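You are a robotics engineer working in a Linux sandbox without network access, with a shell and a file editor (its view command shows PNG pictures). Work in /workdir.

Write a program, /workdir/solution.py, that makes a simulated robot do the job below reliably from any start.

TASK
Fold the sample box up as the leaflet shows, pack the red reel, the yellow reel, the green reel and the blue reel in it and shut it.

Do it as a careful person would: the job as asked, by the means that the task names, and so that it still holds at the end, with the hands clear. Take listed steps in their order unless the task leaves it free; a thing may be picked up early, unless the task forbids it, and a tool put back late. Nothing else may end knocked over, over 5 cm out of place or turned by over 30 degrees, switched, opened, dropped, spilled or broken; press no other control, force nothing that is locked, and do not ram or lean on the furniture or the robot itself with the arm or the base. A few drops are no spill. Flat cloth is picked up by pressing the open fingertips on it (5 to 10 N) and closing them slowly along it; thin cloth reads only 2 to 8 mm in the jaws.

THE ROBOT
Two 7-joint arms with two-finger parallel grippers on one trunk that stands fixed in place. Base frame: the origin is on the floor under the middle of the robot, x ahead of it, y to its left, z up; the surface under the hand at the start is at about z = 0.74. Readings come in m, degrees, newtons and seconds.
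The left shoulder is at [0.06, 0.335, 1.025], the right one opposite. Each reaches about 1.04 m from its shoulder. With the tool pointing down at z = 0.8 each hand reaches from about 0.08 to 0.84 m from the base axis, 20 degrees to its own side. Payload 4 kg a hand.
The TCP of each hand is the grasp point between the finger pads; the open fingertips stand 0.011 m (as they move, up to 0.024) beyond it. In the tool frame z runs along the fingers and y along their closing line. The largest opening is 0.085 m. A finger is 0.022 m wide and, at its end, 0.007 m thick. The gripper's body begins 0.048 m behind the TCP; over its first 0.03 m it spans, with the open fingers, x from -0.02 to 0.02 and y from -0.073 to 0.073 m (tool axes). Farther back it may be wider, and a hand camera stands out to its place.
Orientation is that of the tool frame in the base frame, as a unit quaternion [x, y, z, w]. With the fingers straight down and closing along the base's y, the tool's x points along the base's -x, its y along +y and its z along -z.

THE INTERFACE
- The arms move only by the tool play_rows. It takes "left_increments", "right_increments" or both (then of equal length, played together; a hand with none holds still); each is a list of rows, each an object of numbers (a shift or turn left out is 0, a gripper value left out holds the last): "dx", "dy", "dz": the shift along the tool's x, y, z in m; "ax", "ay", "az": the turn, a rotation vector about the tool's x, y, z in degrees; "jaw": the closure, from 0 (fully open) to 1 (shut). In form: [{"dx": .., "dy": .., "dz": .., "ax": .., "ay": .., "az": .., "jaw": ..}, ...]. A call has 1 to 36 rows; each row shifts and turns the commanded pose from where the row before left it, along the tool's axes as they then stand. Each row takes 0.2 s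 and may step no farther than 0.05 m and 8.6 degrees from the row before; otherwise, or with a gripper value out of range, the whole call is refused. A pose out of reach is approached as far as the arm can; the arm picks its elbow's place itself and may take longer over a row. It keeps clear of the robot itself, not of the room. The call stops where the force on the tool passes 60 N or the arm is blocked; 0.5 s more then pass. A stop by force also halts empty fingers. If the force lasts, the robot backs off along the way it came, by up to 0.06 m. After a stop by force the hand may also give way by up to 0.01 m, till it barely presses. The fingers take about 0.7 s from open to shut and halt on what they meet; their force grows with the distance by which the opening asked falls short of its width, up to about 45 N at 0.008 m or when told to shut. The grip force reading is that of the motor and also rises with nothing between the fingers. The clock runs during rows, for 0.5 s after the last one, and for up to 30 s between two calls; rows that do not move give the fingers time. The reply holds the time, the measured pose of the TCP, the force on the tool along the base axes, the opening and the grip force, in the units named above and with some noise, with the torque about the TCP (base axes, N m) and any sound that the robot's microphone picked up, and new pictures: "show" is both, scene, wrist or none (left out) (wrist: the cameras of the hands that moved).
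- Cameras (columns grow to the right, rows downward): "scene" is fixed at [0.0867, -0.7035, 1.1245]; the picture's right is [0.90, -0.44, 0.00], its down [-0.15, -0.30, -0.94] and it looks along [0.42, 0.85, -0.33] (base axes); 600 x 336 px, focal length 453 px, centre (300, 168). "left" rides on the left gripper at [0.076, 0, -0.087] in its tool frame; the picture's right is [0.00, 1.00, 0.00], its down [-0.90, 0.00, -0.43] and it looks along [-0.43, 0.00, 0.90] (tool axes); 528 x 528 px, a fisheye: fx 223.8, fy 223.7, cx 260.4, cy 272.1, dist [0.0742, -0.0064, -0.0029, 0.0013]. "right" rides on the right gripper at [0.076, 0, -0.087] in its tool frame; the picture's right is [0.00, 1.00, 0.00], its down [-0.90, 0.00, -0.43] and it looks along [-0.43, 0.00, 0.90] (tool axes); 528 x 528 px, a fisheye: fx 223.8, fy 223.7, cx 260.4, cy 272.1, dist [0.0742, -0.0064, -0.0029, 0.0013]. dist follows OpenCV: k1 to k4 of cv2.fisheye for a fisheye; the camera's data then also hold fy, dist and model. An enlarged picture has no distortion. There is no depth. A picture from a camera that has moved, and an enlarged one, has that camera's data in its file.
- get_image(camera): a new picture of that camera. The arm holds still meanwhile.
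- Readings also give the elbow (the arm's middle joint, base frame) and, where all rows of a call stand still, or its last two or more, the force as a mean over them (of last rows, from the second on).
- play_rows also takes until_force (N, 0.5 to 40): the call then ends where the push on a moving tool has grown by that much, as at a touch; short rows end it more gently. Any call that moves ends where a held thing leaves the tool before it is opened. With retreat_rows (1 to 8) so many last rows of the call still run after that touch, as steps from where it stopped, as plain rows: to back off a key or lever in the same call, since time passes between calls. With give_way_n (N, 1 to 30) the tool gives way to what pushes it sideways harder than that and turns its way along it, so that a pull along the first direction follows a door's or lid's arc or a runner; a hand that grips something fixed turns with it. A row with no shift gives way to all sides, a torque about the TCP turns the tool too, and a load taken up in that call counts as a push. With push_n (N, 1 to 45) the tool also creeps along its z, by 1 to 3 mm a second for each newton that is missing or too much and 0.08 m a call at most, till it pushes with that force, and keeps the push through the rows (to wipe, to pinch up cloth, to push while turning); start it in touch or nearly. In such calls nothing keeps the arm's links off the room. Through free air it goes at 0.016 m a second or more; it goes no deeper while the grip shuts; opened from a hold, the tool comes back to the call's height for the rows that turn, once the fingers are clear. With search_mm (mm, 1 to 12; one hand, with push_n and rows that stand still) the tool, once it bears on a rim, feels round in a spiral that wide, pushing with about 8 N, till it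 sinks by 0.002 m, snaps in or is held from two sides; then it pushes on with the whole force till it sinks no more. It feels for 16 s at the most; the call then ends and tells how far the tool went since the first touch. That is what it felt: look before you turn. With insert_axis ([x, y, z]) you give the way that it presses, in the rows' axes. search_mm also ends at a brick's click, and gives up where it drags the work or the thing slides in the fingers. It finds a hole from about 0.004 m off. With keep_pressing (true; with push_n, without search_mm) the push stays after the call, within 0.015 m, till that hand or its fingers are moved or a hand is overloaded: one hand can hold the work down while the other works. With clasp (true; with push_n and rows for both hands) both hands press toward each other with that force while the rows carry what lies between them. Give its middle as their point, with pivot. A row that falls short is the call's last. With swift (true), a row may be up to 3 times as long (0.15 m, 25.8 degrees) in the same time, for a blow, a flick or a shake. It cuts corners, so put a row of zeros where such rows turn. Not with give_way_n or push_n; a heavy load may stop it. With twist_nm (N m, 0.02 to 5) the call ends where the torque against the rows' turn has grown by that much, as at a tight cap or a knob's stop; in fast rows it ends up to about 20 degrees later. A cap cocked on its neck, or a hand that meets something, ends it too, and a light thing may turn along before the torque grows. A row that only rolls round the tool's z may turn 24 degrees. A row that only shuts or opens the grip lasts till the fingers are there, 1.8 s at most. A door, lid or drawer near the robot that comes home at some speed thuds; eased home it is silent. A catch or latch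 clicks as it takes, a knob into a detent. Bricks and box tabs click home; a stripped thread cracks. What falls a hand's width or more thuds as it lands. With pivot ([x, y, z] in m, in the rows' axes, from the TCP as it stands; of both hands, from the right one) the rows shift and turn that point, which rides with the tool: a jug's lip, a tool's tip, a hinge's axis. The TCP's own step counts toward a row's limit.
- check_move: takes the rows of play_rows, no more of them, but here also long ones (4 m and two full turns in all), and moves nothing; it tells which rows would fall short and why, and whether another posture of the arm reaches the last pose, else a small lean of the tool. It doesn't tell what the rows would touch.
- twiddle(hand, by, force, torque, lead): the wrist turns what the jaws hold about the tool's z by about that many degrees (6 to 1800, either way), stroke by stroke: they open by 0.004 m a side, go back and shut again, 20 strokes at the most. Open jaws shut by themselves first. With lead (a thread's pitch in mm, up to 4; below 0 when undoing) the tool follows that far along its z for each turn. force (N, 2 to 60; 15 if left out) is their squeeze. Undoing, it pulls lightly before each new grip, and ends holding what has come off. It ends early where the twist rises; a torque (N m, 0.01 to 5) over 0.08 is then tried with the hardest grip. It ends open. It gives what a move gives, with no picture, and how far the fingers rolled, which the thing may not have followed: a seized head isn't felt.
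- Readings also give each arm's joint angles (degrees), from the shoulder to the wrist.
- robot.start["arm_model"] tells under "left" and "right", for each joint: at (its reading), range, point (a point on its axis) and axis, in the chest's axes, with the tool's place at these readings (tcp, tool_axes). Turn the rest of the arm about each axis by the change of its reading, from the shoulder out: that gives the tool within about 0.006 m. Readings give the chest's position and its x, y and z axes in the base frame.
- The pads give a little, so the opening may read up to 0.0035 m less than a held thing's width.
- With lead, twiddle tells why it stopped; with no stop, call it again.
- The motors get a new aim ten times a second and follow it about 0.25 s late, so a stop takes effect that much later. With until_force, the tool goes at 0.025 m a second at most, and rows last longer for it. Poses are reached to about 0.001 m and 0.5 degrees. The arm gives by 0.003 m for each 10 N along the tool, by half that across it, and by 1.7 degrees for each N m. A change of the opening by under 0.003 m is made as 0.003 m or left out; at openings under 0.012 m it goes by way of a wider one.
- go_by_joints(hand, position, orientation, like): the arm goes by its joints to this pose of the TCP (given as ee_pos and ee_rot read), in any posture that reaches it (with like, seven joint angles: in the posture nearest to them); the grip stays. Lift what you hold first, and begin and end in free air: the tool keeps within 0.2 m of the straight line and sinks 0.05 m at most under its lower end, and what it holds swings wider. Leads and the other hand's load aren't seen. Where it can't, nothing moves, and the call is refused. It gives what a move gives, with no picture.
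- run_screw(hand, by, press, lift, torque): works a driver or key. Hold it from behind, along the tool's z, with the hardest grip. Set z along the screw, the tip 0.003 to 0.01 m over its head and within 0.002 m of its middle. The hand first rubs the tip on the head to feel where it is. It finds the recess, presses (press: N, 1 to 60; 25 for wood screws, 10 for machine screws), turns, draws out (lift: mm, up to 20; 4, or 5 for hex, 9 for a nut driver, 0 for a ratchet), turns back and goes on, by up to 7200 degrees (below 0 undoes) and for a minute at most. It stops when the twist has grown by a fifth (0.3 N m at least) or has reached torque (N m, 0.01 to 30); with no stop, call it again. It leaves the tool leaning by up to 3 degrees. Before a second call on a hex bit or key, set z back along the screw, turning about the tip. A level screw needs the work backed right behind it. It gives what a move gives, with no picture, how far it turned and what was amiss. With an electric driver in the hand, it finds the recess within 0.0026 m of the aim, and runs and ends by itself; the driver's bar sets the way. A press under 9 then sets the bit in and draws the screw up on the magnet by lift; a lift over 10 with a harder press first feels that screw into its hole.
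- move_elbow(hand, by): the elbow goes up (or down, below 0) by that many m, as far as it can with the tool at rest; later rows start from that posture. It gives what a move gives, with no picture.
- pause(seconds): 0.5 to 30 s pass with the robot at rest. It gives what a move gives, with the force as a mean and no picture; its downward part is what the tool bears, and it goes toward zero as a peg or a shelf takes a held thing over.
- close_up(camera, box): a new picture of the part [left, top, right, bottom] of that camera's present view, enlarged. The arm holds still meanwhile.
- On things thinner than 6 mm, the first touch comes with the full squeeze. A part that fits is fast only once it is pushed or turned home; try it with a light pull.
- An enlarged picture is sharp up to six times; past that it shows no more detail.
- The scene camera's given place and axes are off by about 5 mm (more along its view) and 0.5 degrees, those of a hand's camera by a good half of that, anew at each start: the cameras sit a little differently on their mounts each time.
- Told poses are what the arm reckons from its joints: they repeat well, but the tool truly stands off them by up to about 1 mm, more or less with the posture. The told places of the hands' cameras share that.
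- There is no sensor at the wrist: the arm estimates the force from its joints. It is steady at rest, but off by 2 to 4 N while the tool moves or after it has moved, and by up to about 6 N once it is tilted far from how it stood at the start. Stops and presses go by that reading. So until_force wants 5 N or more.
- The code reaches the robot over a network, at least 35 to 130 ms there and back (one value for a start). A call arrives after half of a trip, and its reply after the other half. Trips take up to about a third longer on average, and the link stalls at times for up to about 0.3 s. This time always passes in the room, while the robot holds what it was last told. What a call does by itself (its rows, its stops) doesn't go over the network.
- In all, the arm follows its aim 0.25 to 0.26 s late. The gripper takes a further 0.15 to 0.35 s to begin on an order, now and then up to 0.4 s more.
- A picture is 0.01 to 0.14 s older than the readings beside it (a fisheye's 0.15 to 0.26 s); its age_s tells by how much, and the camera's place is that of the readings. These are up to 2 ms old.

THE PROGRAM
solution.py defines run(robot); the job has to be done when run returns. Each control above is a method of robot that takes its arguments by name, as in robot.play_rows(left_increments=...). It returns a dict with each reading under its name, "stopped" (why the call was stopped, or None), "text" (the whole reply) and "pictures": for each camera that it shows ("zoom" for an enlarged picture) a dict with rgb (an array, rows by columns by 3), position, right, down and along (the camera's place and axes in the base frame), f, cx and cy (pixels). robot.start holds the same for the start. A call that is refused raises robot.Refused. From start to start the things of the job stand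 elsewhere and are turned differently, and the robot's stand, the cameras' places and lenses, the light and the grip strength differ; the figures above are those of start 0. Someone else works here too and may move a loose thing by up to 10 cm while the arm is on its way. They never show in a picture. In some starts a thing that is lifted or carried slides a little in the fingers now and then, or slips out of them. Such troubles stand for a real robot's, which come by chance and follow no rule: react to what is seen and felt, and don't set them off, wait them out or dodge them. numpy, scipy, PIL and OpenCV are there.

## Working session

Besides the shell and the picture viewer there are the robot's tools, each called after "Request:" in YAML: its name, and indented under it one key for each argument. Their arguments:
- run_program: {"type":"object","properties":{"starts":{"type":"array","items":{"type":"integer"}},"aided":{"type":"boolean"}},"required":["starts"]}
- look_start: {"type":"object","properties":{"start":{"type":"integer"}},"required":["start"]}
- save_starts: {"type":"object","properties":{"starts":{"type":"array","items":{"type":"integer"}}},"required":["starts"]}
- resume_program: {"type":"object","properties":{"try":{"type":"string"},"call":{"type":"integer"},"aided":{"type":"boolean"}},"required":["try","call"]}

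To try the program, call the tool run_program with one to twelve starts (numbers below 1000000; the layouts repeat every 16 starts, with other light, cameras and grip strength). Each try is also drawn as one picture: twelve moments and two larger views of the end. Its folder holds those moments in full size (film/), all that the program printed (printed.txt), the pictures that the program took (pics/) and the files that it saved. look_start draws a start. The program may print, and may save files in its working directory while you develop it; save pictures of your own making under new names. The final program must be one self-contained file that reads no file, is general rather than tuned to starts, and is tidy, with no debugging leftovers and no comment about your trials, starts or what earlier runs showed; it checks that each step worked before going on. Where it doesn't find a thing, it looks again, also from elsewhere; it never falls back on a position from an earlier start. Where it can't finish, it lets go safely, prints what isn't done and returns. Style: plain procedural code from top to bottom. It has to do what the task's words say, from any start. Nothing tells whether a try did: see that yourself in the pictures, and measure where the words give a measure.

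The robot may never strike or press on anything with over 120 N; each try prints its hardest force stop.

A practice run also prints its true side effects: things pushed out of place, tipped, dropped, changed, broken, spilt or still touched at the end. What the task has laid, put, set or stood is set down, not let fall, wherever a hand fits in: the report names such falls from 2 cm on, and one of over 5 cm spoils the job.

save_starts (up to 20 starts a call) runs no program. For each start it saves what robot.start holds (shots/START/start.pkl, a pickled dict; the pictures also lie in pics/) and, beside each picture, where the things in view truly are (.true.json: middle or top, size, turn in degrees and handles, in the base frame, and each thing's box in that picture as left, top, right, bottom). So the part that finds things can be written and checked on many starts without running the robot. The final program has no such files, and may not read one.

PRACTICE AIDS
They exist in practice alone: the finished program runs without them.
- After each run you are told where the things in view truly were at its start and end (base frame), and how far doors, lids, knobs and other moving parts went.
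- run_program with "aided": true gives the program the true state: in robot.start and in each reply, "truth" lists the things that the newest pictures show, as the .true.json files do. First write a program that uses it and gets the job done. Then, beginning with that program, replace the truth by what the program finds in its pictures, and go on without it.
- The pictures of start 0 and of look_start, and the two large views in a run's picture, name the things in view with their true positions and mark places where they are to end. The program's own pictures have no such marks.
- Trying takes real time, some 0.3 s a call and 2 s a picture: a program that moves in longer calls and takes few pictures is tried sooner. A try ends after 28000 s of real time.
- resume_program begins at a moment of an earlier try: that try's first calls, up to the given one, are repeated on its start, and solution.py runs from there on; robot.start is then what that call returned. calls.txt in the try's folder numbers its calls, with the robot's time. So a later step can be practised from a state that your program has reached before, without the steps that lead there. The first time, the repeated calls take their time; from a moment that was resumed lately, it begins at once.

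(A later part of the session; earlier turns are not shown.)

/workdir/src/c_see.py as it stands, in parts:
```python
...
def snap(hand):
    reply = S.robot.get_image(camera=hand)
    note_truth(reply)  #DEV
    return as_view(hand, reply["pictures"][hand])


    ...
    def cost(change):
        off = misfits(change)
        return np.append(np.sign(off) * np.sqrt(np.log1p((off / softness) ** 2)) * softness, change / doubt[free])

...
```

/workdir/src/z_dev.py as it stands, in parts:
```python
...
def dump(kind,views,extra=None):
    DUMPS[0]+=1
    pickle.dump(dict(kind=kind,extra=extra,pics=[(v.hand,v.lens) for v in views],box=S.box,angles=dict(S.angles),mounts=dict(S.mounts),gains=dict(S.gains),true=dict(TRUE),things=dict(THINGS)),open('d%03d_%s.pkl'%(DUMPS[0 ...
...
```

```bash
cd /workdir; cat mk2; grep -n -B2 -A3 'view = snap("left")' src/d_job.py; grep -n -A4 'place = min' src/d_job.py; grep -n diff_step src/*.py; grep -n "#DEV" src/d_job.py src/b_move.py src/c_see.py src/a_head.py | cut -c1-170
```

```text
#!/usr/bin/env python
"""mk2 final | mk2 dev [until=STEP] [from=RUN:STEP] [extra=FILE]"""
import sys,glob,ast,re
src=''.join(open(f).read() for f in sorted(glob.glob('/workdir/src/[a-y]_*.py')))
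o=dict(a.split('=') for a in sys.argv[2:])
if sys.argv[1]=='final':
    src=''.join(l for l in src.splitlines(True) if not l.rstrip().endswith('#DEV'))
else:
    src+=open('/workdir/src/z_dev.py').read()+'UNTIL=%r\n'%o.get('until')
    if 'from' in o:
        run,step=o['from'].split(':'); d=glob.glob('/workdir/runs/%s*'%run)[0]
        src+='RESUME=(%r,%r)\n'%(step,open(d+'/state_%s.pkl'%step,'rb').read())
        t=float(re.search(r'== %s t=(\d+)'%step,open(d+'/log.txt').read()).group(1))
        c=[l.split() for l in open(d+'/calls.txt') if l.split()[0].isdigit()]
        print(d,'resume at call',[x for x in c if abs(float(x[1])-t)<=0.7])
    else: src+='RESUME=None\n'
    if 'extra' in o: src+=open(o['extra']).read()
ast.parse(src); open('/workdir/solution.py','w').write(src)
47-    u, v = [u, v] + 76 * unit(yaw)
48-    travel(safe_height() + 30, left=(u, v, yaw, OPEN), right=(60, min(v - 280, -200), None, OPEN))
49:    view = snap("left")
50-    dump("inspect", [view])  #DEV
51-    return view
52-
559:    place = min(((spot[0] + du, spot[1] + dv, usual[2] + turn) for du in shifts for dv in shifts
560-                 for turn in range(-75, 76, 15)), key=cost)
561-    log("   place", colour, np.round(place), "turn %.0f cost %.1f" % (place[2] - usual[2], cost(place)))  #DEV
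562-    return place
563-
src/c_see.py:137:        change = least_squares(cost, change, diff_step=None, x_scale=doubt[free], max_nfev=25).x
src/d_job.py:29:    dump("survey", views)  #DEV
src/d_job.py:30:    say_fit("survey")  #DEV
src/d_job.py:31:    say_reels(S.reels)  #DEV
src/d_job.py:37:    dump("look", views)  #DEV
src/d_job.py:40:    say_fit("look")  #DEV
src/d_job.py:50:    dump("inspect", [view])  #DEV
src/d_job.py:62:    say_fit("inspect", names)  #DEV
src/d_job.py:73:    say_fit("shape", shapes[0])  #DEV
src/d_job.py:108:        say("  bite", hand)  #DEV
src/d_job.py:112:    say("crack", hand)  #DEV
src/d_job.py:143:        log("   reached %.0f aimed %.0f" % (reached, aimed))  #DEV
src/d_job.py:148:    say("bend%d" % peak, hand)  #DEV
src/d_job.py:151:    say(" rel", hand)  #DEV
src/d_job.py:187:    say("pulled", "left")  #DEV
src/d_job.py:208:    say("ear", hand)  #DEV
src/d_job.py:211:    say(" rel", hand)  #DEV
src/d_job.py:226:        say("upright", hand)  #DEV
src/d_job.py:259:    say("up", "right")  #DEV
src/d_job.py:262:    say("roll", "right")  #DEV
src/d_job.py:271:        say("inside L(%.1f %.1f F%.0f %.0f)" % (*(fingertips("left") - anchor)[1:], *(force("left") @ rot(UP, S.box[3]))[1:]), "right")  #DEV
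src/d_job.py:362:    say("pinch", "left")  #DEV
src/d_job.py:366:    say("swing", "left")  #DEV
src/d_job.py:371:    say("open", "left")  #DEV
src/d_job.py:386:    say("wall up", "left")  #DEV
src/d_job.py:390:    say(" rel", "left")  #DEV
src/d_job.py:406:    say_reels(found)  #DEV
src/d_job.py:407:    dump("reels", views)  #DEV
src/d_job.py:416:    dump("rim", [view])  #DEV
src/d_job.py:421:    say("faces", "right")  #DEV
src/d_job.py:428:    say("tipped", "right")  #DEV
src/d_job.py:543:    log("   grasp", colour, hand, np.round([u, v]), "turn %.0f lean %.0f cost %.1f" % (grasp[0] - usual, grasp[1], cost(grasp)), np.round(min(gates, key=
src/d_job.py:561:    log("   place", colour, np.round(place), "turn %.0f cost %.1f" % (place[2] - usual[2], cost(place)))  #DEV
src/d_job.py:592:    say("grip %s" % colour, hand)  #DEV
src/d_job.py:604:    say("carry", hand)  #DEV
src/d_job.py:629:    say("down", hand)  #DEV
src/d_job.py:657:    say_reels(S.reels)  #DEV
src/d_job.py:679:    say("wall up", "left")  #DEV
src/d_job.py:682:    say("lid55", "left")  #DEV
src/d_job.py:691:    say("guide", "right")  #DEV
src/d_job.py:693:    say("lid82", "left")  #DEV
src/d_job.py:709:    say("home", "left")  #DEV
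src/d_job.py:746:            log("SETBACK in recover", trouble)  #DEV
src/d_job.py:760:            log("SETBACK", trouble)  #DEV
src/d_job.py:783:    steps = dev_steps(steps)  #DEV
src/d_job.py:786:            dev_stage(steps[0][1])  #DEV
src/d_job.py:790:        log("DONE", {ABBR[n]: a for n, a in TRUE.items() if n != "box"})  #DEV
src/d_job.py:792:        log("UNFINISHED", reason)  #DEV
src/b_move.py:121:        note(S.reply)  #DEV
src/b_move.py:158:    log("   astray", hand, np.round(measured(hand)[0] - S.aim[hand][0], 1)) if astray else None  #DEV
src/b_move.py:168:        log("   REFUSED", refusal)  #DEV
src/b_move.py:170:    note(S.reply)  #DEV
src/b_move.py:171:    log("   posture", hand, swing, np.round(joints), S.reply[hand + "_joint angles"]) if np.abs(joints - S.reply[hand + "_joint angles"]).max() > 10 els
src/b_move.py:241:    say("press", hand)  #DEV
src/c_see.py:30:    note_truth(reply)  #DEV
src/c_see.py:140:    S.last_fit = (fitting, sum(match[3] for match in matches), np.median(np.abs(misfits(change))) if fitting else 9)  #DEV
src/c_see.py:264:                print("     reel", colour, view.hand, np.round(to_box(middle)), np.round([match, label, depth, slant, score], 2)) if VERBOSE else None  #
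src/c_see.py:277:        print("     rim", colour, view.hand, np.round([u, v, length, width, yaw])) if VERBOSE else None  #DEV
```

```bash
cd /workdir && cp solution.py solution_074_good.py && python - <<'E'
import re
p='src/d_job.py'; s=open(p).read()
s=s.replace('''    view = snap("left")
    dump("inspect", [view])  #DEV
    return view
''','''    return snap("left")
''')
s=s.replace('''    place = min(((spot[0] + du, spot[1] + dv, usual[2] + turn) for du in shifts for dv in shifts
                 for turn in range(-75, 76, 15)), key=cost)
    log("   place", colour, np.round(place), "turn %.0f cost %.1f" % (place[2] - usual[2], cost(place)))  #DEV
    return place
''','''    return min(((spot[0] + du, spot[1] + dv, usual[2] + turn) for du in shifts for dv in shifts
                for turn in range(-75, 76, 15)), key=cost)
''')
open(p,'w').write(s)
p='src/c_see.py'; s=open(p).read()
s=s.replace('diff_step=None, ','')
open(p,'w').write(s)
E
./mk2 final && diff solution_074_good.py solution.py; python -m pyflakes solution.py 2>&1 | head; python -c "import solution"; awk 'length>120' solution.py | wc -l
```

```text
506c506
<         change = least_squares(cost, change, diff_step=None, x_scale=doubt[free], max_nfev=25).x
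---
>         change = least_squares(cost, change, x_scale=doubt[free], max_nfev=25).x
713,714c713
<     view = snap("left")
<     return view
---
>     return snap("left")
1197,1199c1196,1197
<     place = min(((spot[0] + du, spot[1] + dv, usual[2] + turn) for du in shifts for dv in shifts
<                  for turn in range(-75, 76, 15)), key=cost)
<     return place
---
>     return min(((spot[0] + du, spot[1] + dv, usual[2] + turn) for du in shifts for dv in shifts
>                 for turn in range(-75, 76, 15)), key=cost)
python3.13: No module named pyflakes
0
```

Request:
run_program:
  starts: [220,221,222,223,40016,40033,40050,40067,40084,40101,40118,40135]
  aided: false

```text
start 220: the program ran to its end; ended at 1009 s after 439 calls; force stops 0; side effects: none; picture: runs/075_start220/film.png
truly, at the start (base frame, m): sample box middle [0.612, 0.007, 0.741], turned -9.0 degrees; red reel middle [0.818, 0.15, 0.751], turned 110.0 degrees; sample box inside top [0.612, 0.009, 0.743], turned -9.0 degrees; yellow reel middle [0.853, 0.01, 0.751], turned 96.0 degrees; green reel middle [0.812, -0.179, 0.751], turned 160.0 degrees; blue reel middle [0.806, -0.075, 0.751], turned -112.0 degrees; alcohol bottle middle [0.575, -0.295, 0.783], turned -90.0 degrees; grease pot middle [0.51, -0.329, 0.763], turned -90.0 degrees; sample box left back ear middle [0.521, 0.139, 0.741], turned to 0.0 degrees (shut 90.0, open 0.0); needle case middle [0.575, -0.365, 0.775], turned -90.0 degrees; sample box inner wall middle [0.585, -0.161, 0.741], turned to 0.0 degrees (shut 90.0, open 0.0); sample box wall top middle [0.59, -0.134, 0.741], turned to -0.0 degrees (shut 90.0, open 0.0); nozzle tube middle [0.51, -0.401, 0.77], turned -90.0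 degrees; sample box left front ear middle [0.485, -0.091, 0.741], turned to -0.0 degrees (shut 90.0, open 0.0); sample box left side middle [0.503, 0.025, 0.741], turned to 0.0 degrees (shut 90.0, open 0.0); sample box left lid wing middle [0.548, 0.25, 0.741], turned to 0.0 degrees (shut 90.0, open 0.0)
truly, at the end (base frame, m): sample box middle [0.526, -0.057, 0.741], turned -10.0 degrees; sample box inside top [0.526, -0.055, 0.743], turned -10.0 degrees; alcohol bottle middle [0.575, -0.295, 0.783], turned -90.0 degrees; sample box left lid wing middle [0.447, -0.039, 0.769], turned to 93.0 degrees (shut 90.0, open 0.0); sample box lid middle [0.527, -0.05, 0.788], turned to 93.6 degrees (shut 90.0, open 0.0); sample box left side middle [0.441, -0.042, 0.766], turned to 89.7 degrees (shut 90.0, open 0.0); needle case middle [0.575, -0.365, 0.775], turned -90.0 degrees; grease pot middle [0.51, -0.329, 0.763], turned -90.0 degrees; sample box back wall middle [0.542, 0.034, 0.766], turned to 87.4 degrees (shut 90.0, open 0.0); nozzle tube middle [0.51, -0.401, 0.77], turned -90.0 degrees; sample box wall top middle [0.511, -0.144, 0.79], turned to 88.6 degrees (shut 90.0, open 0.0); oil dropper middle [0.575, -0.43, 0.779], turned -90.0 degrees; sample box front wall middle [0.51, -0.148, 0.766], turned to 89.4 degrees (shut 90.0, open 0.0); sample box lid flap middle [0.512, -0.136, 0.767], turned to 86.0 degrees (shut 90.0, open 0.0); sample box inner wall middle [0.511, -0.141, 0.766], turned to 90.6 degrees (shut 90.0, open 0.0); sample box right lid wing middle [0.606, -0.067, 0.769], turned to 94.7 degrees (shut 90.0, open 0.0)
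truly, parts that move: sample box left back ear turns from 90 (shut) to 0 (open) degrees: 0 at the start, -34.4 to 145.6 on the way, 89.4 at the end; sample box inner wall turns from 90 (shut) to 0 (open) degrees: 0 at the start, 0 to 109.2 on the way, 90.6 at the end; sample box wall top turns from 90 (shut) to 0 (open) degrees: -0 at the start, -0 to 98.4 on the way, 88.6 at the end; sample box left front ear turns from 90 (shut) to 0 (open) degrees: -0 at the start, -34.5 to 146.2 on the way, 89.6 at the end; sample box left side turns from 90 (shut) to 0 (open) degrees: 0 at the start, -0.3 to 148.2 on the way, 89.7 at the end; sample box left lid wing turns from 90 (shut) to 0 (open) degrees: 0 at the start, -0.1 to 156.1 on the way, 93 at the end; sample box lid turns from 90 (shut) to 0 (open) degrees: 0 at the start, -2.8 to 93.6 on the way, 93.6 at the end; sample box front wall turns from 90 (shut) to 0 (open) degrees: -0 at the start, -0 to 90.6 on the way, 89.4 at the end
the arm keeps its posture: it found no way there; nothing moved
setback: the green reel is not where it was
The box is folded, packed and shut.

start 221: the program ran to its end; ended at 903 s after 383 calls; force stops 0; side effects: none; picture: runs/075_start221/film.png
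truly, at the start (base frame, m): sample box middle [0.357, -0.071, 0.741], turned -11.0 degrees; red reel middle [0.63, 0.213, 0.751], turned 51.0 degrees; sample box inside top [0.358, -0.069, 0.743], turned -11.0 degrees; yellow reel middle [0.615, 0.057, 0.751], turned -60.0 degrees; green reel middle [0.518, 0.276, 0.751], turned 33.0 degrees; blue reel middle [0.633, -0.039, 0.751], turned 104.0 degrees; sample box lid flap middle [0.42, 0.255, 0.741], turned to 0.0 degrees (shut 90.0, open 0.0); sample box right front ear middle [0.444, -0.207, 0.741], turned to -0.0 degrees (shut 90.0, open 0.0); sample box right side middle [0.466, -0.092, 0.741], turned to 0.0 degrees (shut 90.0, open 0.0); sample box right lid wing middle [0.5, 0.135, 0.741], turned to 0.0 degrees (shut 90.0, open 0.0); sample box lid middle [0.4, 0.151, 0.741], turned to 0.0 degrees (shut 90.0, open 0.0); sample box front wall middle [0.335, -0.185, 0.741], turned to -0.0 degrees (shut 90.0, open 0.0); sample box wall top middle [0.33, -0.212, 0.741], turned to -0.0 degrees (shut 90.0, open 0.0); sample box inner wall middle [0.325, -0.238, 0.741], turned to 0.0 degrees (shut 90.0, open 0.0); sample box left lid wing middle [0.302, 0.173, 0.741], turned to 0.0 degrees (shut 90.0, open 0.0); alcohol bottle middle [0.325, -0.345, 0.783], turned -90.0 degrees
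truly, at the end (base frame, m): sample box middle [0.357, -0.065, 0.741], turned -12.0 degrees; sample box inside top [0.358, -0.064, 0.743], turned -12.0 degrees; alcohol bottle middle [0.325, -0.345, 0.783], turned -90.0 degrees; sample box left lid wing middle [0.279, -0.045, 0.77], turned to 93.3 degrees (shut 90.0, open 0.0); sample box lid middle [0.359, -0.059, 0.789], turned to 93.1 degrees (shut 90.0, open 0.0); sample box left side middle [0.273, -0.048, 0.766], turned to 90.4 degrees (shut 90.0, open 0.0); sample box back wall middle [0.376, 0.025, 0.766], turned to 87.4 degrees (shut 90.0, open 0.0); needle case middle [0.325, -0.415, 0.775], turned -90.0 degrees; sample box wall top middle [0.339, -0.152, 0.789], turned to 91.8 degrees (shut 90.0, open 0.0); grease pot middle [0.26, -0.379, 0.763], turned -90.0 degrees; sample box front wall middle [0.339, -0.155, 0.766], turned to 89.4 degrees (shut 90.0, open 0.0); sample box lid flap middle [0.341, -0.144, 0.768], turned to 86.6 degrees (shut 90.0, open 0.0); sample box inner wall middle [0.34, -0.148, 0.766], turned to 87.3 degrees (shut 90.0, open 0.0); sample box right lid wing middle [0.437, -0.078, 0.77], turned to 96.1 degrees (shut 90.0, open 0.0); sample box right side middle [0.442, -0.083, 0.766], turned to 90.5 degrees (shut 90.0, open 0.0); oil dropper middle [0.325, -0.48, 0.779], turned -90.0 degrees
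truly, parts that move: sample box lid flap turns from 90 (shut) to 0 (open) degrees: 0 at the start, 0 to 128.8 on the way, 86.6 at the end; sample box right front ear turns from 90 (shut) to 0 (open) degrees: -0 at the start, -68.4 to 145.6 on the way, 89.6 at the end; sample box right side turns from 90 (shut) to 0 (open) degrees: 0 at the start, 0 to 157.6 on the way, 90.5 at the end; sample box right lid wing turns from 90 (shut) to 0 (open) degrees: 0 at the start, 0 to 161.5 on the way, 96.1 at the end; sample box lid turns from 90 (shut) to 0 (open) degrees: 0 at the start, -1.2 to 93.1 on the way, 93.1 at the end; sample box front wall turns from 90 (shut) to 0 (open) degrees: -0 at the start, -0.1 to 90.6 on the way, 89.4 at the end; sample box wall top turns from 90 (shut) to 0 (open) degrees: -0 at the start, -0 to 98.7 on the way, 91.8 at the end; sample box inner wall turns from 90 (shut) to 0 (open) degrees: 0 at the start, 0 to 108.8 on the way, 87.3 at the end
The box is folded, packed and shut.

start 222: the program ran to its end; ended at 936 s after 391 calls; force stops 0; side effects: none; picture: runs/075_start222/film.png
truly, at the start (base frame, m): sample box middle [0.411, 0.006, 0.741], turned -8.0 degrees; red reel middle [0.723, 0.301, 0.751], turned -128.0 degrees; sample box inside top [0.411, 0.008, 0.743], turned -8.0 degrees; yellow reel middle [0.642, 0.124, 0.751], turned 61.0 degrees; green reel middle [0.624, 0.026, 0.751], turned -130.0 degrees; blue reel middle [0.598, -0.073, 0.751], turned 12.0 degrees; sample box right front ear middle [0.504, -0.125, 0.741], turned to -0.0 degrees (shut 90.0, open 0.0); sample box lid flap middle [0.456, 0.335, 0.741], turned to 0.0 degrees (shut 90.0, open 0.0); sample box right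 lid wing middle [0.542, 0.219, 0.741], turned to 0.0 degrees (shut 90.0, open 0.0); sample box wall top middle [0.391, -0.136, 0.741], turned to -0.0 degrees (shut 90.0, open 0.0); sample box inner wall middle [0.387, -0.162, 0.741], turned to 0.0 degrees (shut 90.0, open 0.0); sample box front wall middle [0.395, -0.109, 0.741], turned to -0.0 degrees (shut 90.0, open 0.0); alcohol bottle middle [0.375, -0.295, 0.783], turned -90.0 degrees; sample box lid middle [0.442, 0.23, 0.741], turned to 0.0 degrees (shut 90.0, open 0.0); sample box right side middle [0.52, -0.009, 0.741], turned to 0.0 degrees (shut 90.0, open 0.0); teal caddy middle [0.545, -0.365, 0.753], turned -90.0 degrees
truly, at the end (base frame, m): sample box middle [0.405, -0.033, 0.741], turned -9.0 degrees; sample box inside top [0.406, -0.032, 0.743], turned -9.0 degrees; alcohol bottle middle [0.375, -0.295, 0.783], turned -90.0 degrees; sample box left lid wing middle [0.326, -0.017, 0.77], turned to 94.2 degrees (shut 90.0, open 0.0); sample box lid middle [0.406, -0.026, 0.789], turned to 92.9 degrees (shut 90.0, open 0.0); sample box left side middle [0.32, -0.02, 0.766], turned to 89.7 degrees (shut 90.0, open 0.0); sample box back wall middle [0.419, 0.058, 0.766], turned to 87.4 degrees (shut 90.0, open 0.0); needle case middle [0.375, -0.365, 0.775], turned -90.0 degrees; sample box wall top middle [0.392, -0.121, 0.79], turned to 90.0 degrees (shut 90.0, open 0.0); grease pot middle [0.31, -0.329, 0.763], turned -90.0 degrees; sample box front wall middle [0.392, -0.124, 0.766], turned to 89.4 degrees (shut 90.0, open 0.0); sample box lid flap middle [0.393, -0.113, 0.769], turned to 86.7 degrees (shut 90.0, open 0.0); sample box inner wall middle [0.393, -0.117, 0.766], turned to 89.1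 degrees (shut 90.0, open 0.0); sample box right lid wing middle [0.485, -0.041, 0.77], turned to 96.1 degrees (shut 90.0, open 0.0); oil dropper middle [0.375, -0.43, 0.779], turned -90.0 degrees; sample box right side middle [0.491, -0.046, 0.766], turned to 90.6 degrees (shut 90.0, open 0.0)
truly, parts that move: sample box right front ear turns from 90 (shut) to 0 (open) degrees: -0 at the start, -68.5 to 145.6 on the way, 89.6 at the end; sample box lid flap turns from 90 (shut) to 0 (open) degrees: 0 at the start, 0 to 128.1 on the way, 86.7 at the end; sample box right lid wing turns from 90 (shut) to 0 (open) degrees: 0 at the start, 0 to 161.2 on the way, 96.1 at the end; sample box wall top turns from 90 (shut) to 0 (open) degrees: -0 at the start, -0 to 98.5 on the way, 90 at the end; sample box inner wall turns from 90 (shut) to 0 (open) degrees: 0 at the start, 0 to 109 on the way, 89.1 at the end; sample box front wall turns from 90 (shut) to 0 (open) degrees: -0 at the start, -0 to 90.6 on the way, 89.4 at the end; sample box lid turns from 90 (shut) to 0 (open) degrees: 0 at the start, -1.2 to 92.9 on the way, 92.9 at the end; sample box right side turns from 90 (shut) to 0 (open) degrees: 0 at the start, 0 to 157.7 on the way, 90.6 at the end
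The box is folded, packed and shut.

start 223: the program ran to its end; ended at 984 s after 409 calls; force stops 0; side effects: none; picture: runs/075_start223/film.png
truly, at the start (base frame, m): sample box middle [0.377, -0.04, 0.741], turned -10.0 degrees; red reel middle [0.666, 0.064, 0.751], turned -107.0 degrees; sample box inside top [0.377, -0.038, 0.743], turned -10.0 degrees; yellow reel middle [0.667, -0.289, 0.751], turned -166.0 degrees; green reel middle [0.716, -0.104, 0.751], turned -171.0 degrees; blue reel middle [0.569, -0.147, 0.751], turned -81.0 degrees; alcohol bottle middle [0.375, -0.395, 0.783], turned -90.0 degrees; teal caddy middle [0.545, -0.465, 0.753], turned -90.0 degrees; sample box right front ear middle [0.465, -0.174, 0.741], turned to -0.0 degrees (shut 90.0, open 0.0); needle case middle [0.375, -0.465, 0.775], turned -90.0 degrees; sample box lid middle [0.415, 0.183, 0.741], turned to 0.0 degrees (shut 90.0, open 0.0); sample box inner wall middle [0.347, -0.207, 0.741], turned to 0.0 degrees (shut 90.0, open 0.0); sample box right lid wing middle [0.515, 0.169, 0.741], turned to 0.0 degrees (shut 90.0, open 0.0); sample box back wall middle [0.396, 0.074, 0.741], turned to -0.0 degrees (shut 90.0, open 0.0); sample box wall top middle [0.352, -0.181, 0.741], turned to -0.0 degrees (shut 90.0, open 0.0); sample box right back ear middle [0.505, 0.055, 0.741], turned to 0.0 degrees (shut 90.0, open 0.0)
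truly, at the end (base frame, m): sample box middle [0.375, -0.038, 0.741], turned -10.0 degrees; sample box inside top [0.376, -0.037, 0.743], turned -10.0 degrees; sample box left lid wing middle [0.296, -0.02, 0.77], turned to 93.4 degrees (shut 90.0, open 0.0); sample box lid middle [0.376, -0.031, 0.789], turned to 93.1 degrees (shut 90.0, open 0.0); sample box left side middle [0.29, -0.024, 0.766], turned to 90.1 degrees (shut 90.0, open 0.0); sample box back wall middle [0.391, 0.053, 0.766], turned to 87.4 degrees (shut 90.0, open 0.0); alcohol bottle middle [0.375, -0.395, 0.783], turned -90.0 degrees; sample box wall top middle [0.36, -0.126, 0.789], turned to 91.0 degrees (shut 90.0, open 0.0); sample box front wall middle [0.359, -0.129, 0.766], turned to 89.4 degrees (shut 90.0, open 0.0); sample box lid flap middle [0.361, -0.117, 0.768], turned to 86.5 degrees (shut 90.0, open 0.0); sample box inner wall middle [0.361, -0.122, 0.766], turned to 88.1 degrees (shut 90.0, open 0.0); sample box right lid wing middle [0.455, -0.048, 0.77], turned to 95.8 degrees (shut 90.0, open 0.0); sample box right side middle [0.46, -0.053, 0.766], turned to 89.9 degrees (shut 90.0, open 0.0); grease pot middle [0.31, -0.429, 0.763], turned -90.0 degrees; needle case middle [0.375, -0.465, 0.775], turned -90.0 degrees; nozzle tube middle [0.31, -0.501, 0.77], turned -90.0 degrees
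truly, parts that move: sample box right front ear turns from 90 (shut) to 0 (open) degrees: -0 at the start, -68.4 to 144.1 on the way, 89.6 at the end; sample box lid turns from 90 (shut) to 0 (open) degrees: 0 at the start, -1.1 to 93.1 on the way, 93.1 at the end; sample box inner wall turns from 90 (shut) to 0 (open) degrees: 0 at the start, 0 to 108.6 on the way, 88.1 at the end; sample box right lid wing turns from 90 (shut) to 0 (open) degrees: 0 at the start, 0 to 163.4 on the way, 95.8 at the end; sample box back wall turns from 90 (shut) to 0 (open) degrees: -0 at the start, -0.2 to 90.5 on the way, 87.4 at the end; sample box wall top turns from 90 (shut) to 0 (open) degrees: -0 at the start, -0 to 98.4 on the way, 91 at the end; sample box right back ear turns from 90 (shut) to 0 (open) degrees: 0 at the start, -68.3 to 150 on the way, 89.4 at the end; sample box front wall turns from 90 (shut) to 0 (open) degrees: -0 at the start, -0.1 to 90.6 on the way, 89.4 at the end
The box is folded, packed and shut.

start 40016: the program ran to its end; ended at 966 s after 407 calls; force stops 0; side effects: none; picture: runs/075_start40016/film.png
truly, at the start (base frame, m): sample box middle [0.367, -0.054, 0.741], turned 9.0 degrees; red reel middle [0.508, 0.183, 0.751], turned 90.0 degrees; sample box inside top [0.366, -0.052, 0.743], turned 9.0 degrees; yellow reel middle [0.581, 0.046, 0.751], turned -98.0 degrees; green reel middle [0.58, -0.049, 0.751], turned 155.0 degrees; blue reel middle [0.583, -0.174, 0.751], turned 90.0 degrees; sample box right front ear middle [0.495, -0.152, 0.741], turned to -0.0 degrees (shut 90.0, open 0.0); sample box inner wall middle [0.394, -0.222, 0.741], turned to 0.0 degrees (shut 90.0, open 0.0); sample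 box wall top middle [0.39, -0.195, 0.741], turned to -0.0 degrees (shut 90.0, open 0.0); sample box front wall middle [0.385, -0.168, 0.741], turned to -0.0 degrees (shut 90.0, open 0.0); alcohol bottle middle [0.325, -0.345, 0.783], turned -90.0 degrees; teal caddy middle [0.495, -0.415, 0.753], turned -90.0 degrees; sample box right back ear middle [0.457, 0.077, 0.741], turned to 0.0 degrees (shut 90.0, open 0.0); sample box right lid wing middle [0.429, 0.189, 0.741], turned to 0.0 degrees (shut 90.0, open 0.0); needle case middle [0.325, -0.415, 0.775], turned -90.0 degrees; sample box right side middle [0.476, -0.036, 0.741], turned to 0.0 degrees (shut 90.0, open 0.0)
truly, at the end (base frame, m): sample box middle [0.369, -0.072, 0.741], turned 9.0 degrees; sample box inside top [0.369, -0.07, 0.743], turned 9.0 degrees; sample box left lid wing middle [0.288, -0.081, 0.769], turned to 92.7 degrees (shut 90.0, open 0.0); sample box lid middle [0.368, -0.065, 0.787], turned to 93.9 degrees (shut 90.0, open 0.0); sample box left side middle [0.284, -0.086, 0.766], turned to 90.9 degrees (shut 90.0, open 0.0); sample box back wall middle [0.354, 0.02, 0.766], turned to 87.5 degrees (shut 90.0, open 0.0); sample box wall top middle [0.383, -0.159, 0.789], turned to 91.5 degrees (shut 90.0, open 0.0); alcohol bottle middle [0.325, -0.345, 0.783], turned -90.0 degrees; sample box front wall middle [0.384, -0.162, 0.766], turned to 89.4 degrees (shut 90.0, open 0.0); sample box lid flap middle [0.382, -0.151, 0.766], turned to 85.8 degrees (shut 90.0, open 0.0); sample box inner wall middle [0.383, -0.155, 0.766], turned to 87.6 degrees (shut 90.0, open 0.0); teal caddy middle [0.495, -0.415, 0.753], turned -90.0 degrees; sample box right lid wing middle [0.447, -0.054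, 0.769], turned to 95.9 degrees (shut 90.0, open 0.0); sample box right side middle [0.454, -0.058, 0.766], turned to 91.4 degrees (shut 90.0, open 0.0); needle case middle [0.325, -0.415, 0.775], turned -90.0 degrees; grease pot middle [0.26, -0.379, 0.763], turned -90.0 degrees
truly, parts that move: sample box right front ear turns from 90 (shut) to 0 (open) degrees: -0 at the start, -62.9 to 147.4 on the way, 89.6 at the end; sample box inner wall turns from 90 (shut) to 0 (open) degrees: 0 at the start, 0 to 108.6 on the way, 87.6 at the end; sample box wall top turns from 90 (shut) to 0 (open) degrees: -0 at the start, -0 to 98.9 on the way, 91.5 at the end; sample box front wall turns from 90 (shut) to 0 (open) degrees: -0 at the start, -0.1 to 90.6 on the way, 89.4 at the end; sample box right back ear turns from 90 (shut) to 0 (open) degrees: 0 at the start, -62.8 to 149.6 on the way, 89.5 at the end; sample box right lid wing turns from 90 (shut) to 0 (open) degrees: 0 at the start, 0 to 160.9 on the way, 95.9 at the end; sample box right side turns from 90 (shut) to 0 (open) degrees: 0 at the start, 0 to 156 on the way, 91.4 at the end; sample box lid turns from 90 (shut) to 0 (open) degrees: 0 at the start, -1.2 to 93.9 on the way, 93.9 at the end
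The box is folded, packed and shut.

start 40033: the program ran to its end; ended at 893 s after 390 calls; force stops 0; side effects: none; picture: runs/075_start40033/film.png
truly, at the start (base frame, m): sample box middle [0.427, 0.02, 0.741], turned -11.0 degrees; red reel middle [0.677, 0.248, 0.751], turned 167.0 degrees; sample box inside top [0.427, 0.021, 0.743], turned -11.0 degrees; yellow reel middle [0.658, 0.148, 0.751], turned -145.0 degrees; green reel middle [0.641, 0.023, 0.751], turned -56.0 degrees; blue reel middle [0.652, -0.067, 0.751], turned 68.0 degrees; sample box lid middle [0.47, 0.242, 0.741], turned to 0.0 degrees (shut 90.0, open 0.0); sample box right lid wing middle [0.569, 0.226, 0.741], turned to 0.0 degrees (shut 90.0, open 0.0); sample box lid flap middle [0.489, 0.346, 0.741], turned to 0.0 degrees (shut 90.0, open 0.0); sample box back wall middle [0.449, 0.133, 0.741], turned to -0.0 degrees (shut 90.0, open 0.0); sample box left lid wing middle [0.371, 0.264, 0.741], turned to 0.0 degrees (shut 90.0, open 0.0); sample box right back ear middle [0.557, 0.112, 0.741], turned to 0.0 degrees (shut 90.0, open 0.0); sample box left back ear middle [0.34, 0.154, 0.741], turned to 0.0 degrees (shut 90.0, open 0.0); sample box right front ear middle [0.513, -0.117, 0.741], turned to -0.0 degrees (shut 90.0, open 0.0); alcohol bottle middle [0.375, -0.295, 0.783], turned -90.0 degrees; sample box inner wall middle [0.395, -0.147, 0.741], turned to 0.0 degrees (shut 90.0, open 0.0)
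truly, at the end (base frame, m): sample box middle [0.413, -0.048, 0.741], turned -11.0 degrees; sample box inside top [0.414, -0.046, 0.743], turned -11.0 degrees; alcohol bottle middle [0.375, -0.295, 0.783], turned -90.0 degrees; sample box left lid wing middle [0.335, -0.028, 0.77], turned to 93.1 degrees (shut 90.0, open 0.0); sample box lid middle [0.415, -0.041, 0.789], turned to 93.0 degrees (shut 90.0, open 0.0); sample box left side middle [0.328, -0.031, 0.766], turned to 89.7 degrees (shut 90.0, open 0.0); needle case middle [0.375, -0.365, 0.775], turned -90.0 degrees; sample box back wall middle [0.432, 0.043, 0.766], turned to 87.4 degrees (shut 90.0, open 0.0); sample box wall top middle [0.396, -0.135, 0.79], turned to 90.1 degrees (shut 90.0, open 0.0); grease pot middle [0.31, -0.329, 0.763], turned -90.0 degrees; sample box front wall middle [0.395, -0.138, 0.766], turned to 89.4 degrees (shut 90.0, open 0.0); oil dropper middle [0.375, -0.43, 0.779], turned -90.0 degrees; sample box lid flap middle [0.398, -0.126, 0.769], turned to 86.6 degrees (shut 90.0, open 0.0); sample box inner wall middle [0.397, -0.131, 0.766], turned to 89.1 degrees (shut 90.0, open 0.0); sample box right lid wing middle [0.493, -0.06, 0.77], turned to 94.9 degrees (shut 90.0, open 0.0); nozzle tube middle [0.31, -0.401, 0.77], turned -90.0 degrees
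truly, parts that move: sample box lid turns from 90 (shut) to 0 (open) degrees: 0 at the start, -1.2 to 93 on the way, 93 at the end; sample box right lid wing turns from 90 (shut) to 0 (open) degrees: 0 at the start, 0 to 159.1 on the way, 94.9 at the end; sample box lid flap turns from 90 (shut) to 0 (open) degrees: 0 at the start, 0 to 127.5 on the way, 86.6 at the end; sample box back wall turns from 90 (shut) to 0 (open) degrees: -0 at the start, -0.2 to 87.4 on the way, 87.4 at the end; sample box left lid wing turns from 90 (shut) to 0 (open) degrees: 0 at the start, -0.1 to 156.2 on the way, 93.1 at the end; sample box right back ear turns from 90 (shut) to 0 (open) degrees: 0 at the start, -68.5 to 145.8 on the way, 89.4 at the end; sample box left back ear turns from 90 (shut) to 0 (open) degrees: 0 at the start, -31.7 to 146.3 on the way, 89.4 at the end; sample box right front ear turns from 90 (shut) to 0 (open) degrees: -0 at the start, -68.6 to 145.6 on the way, 89.6 at the end
The box is folded, packed and shut.

start 40050: the program ran to its end; ended at 909 s after 384 calls; force stops 0; side effects: none; picture: runs/075_start40050/film.png
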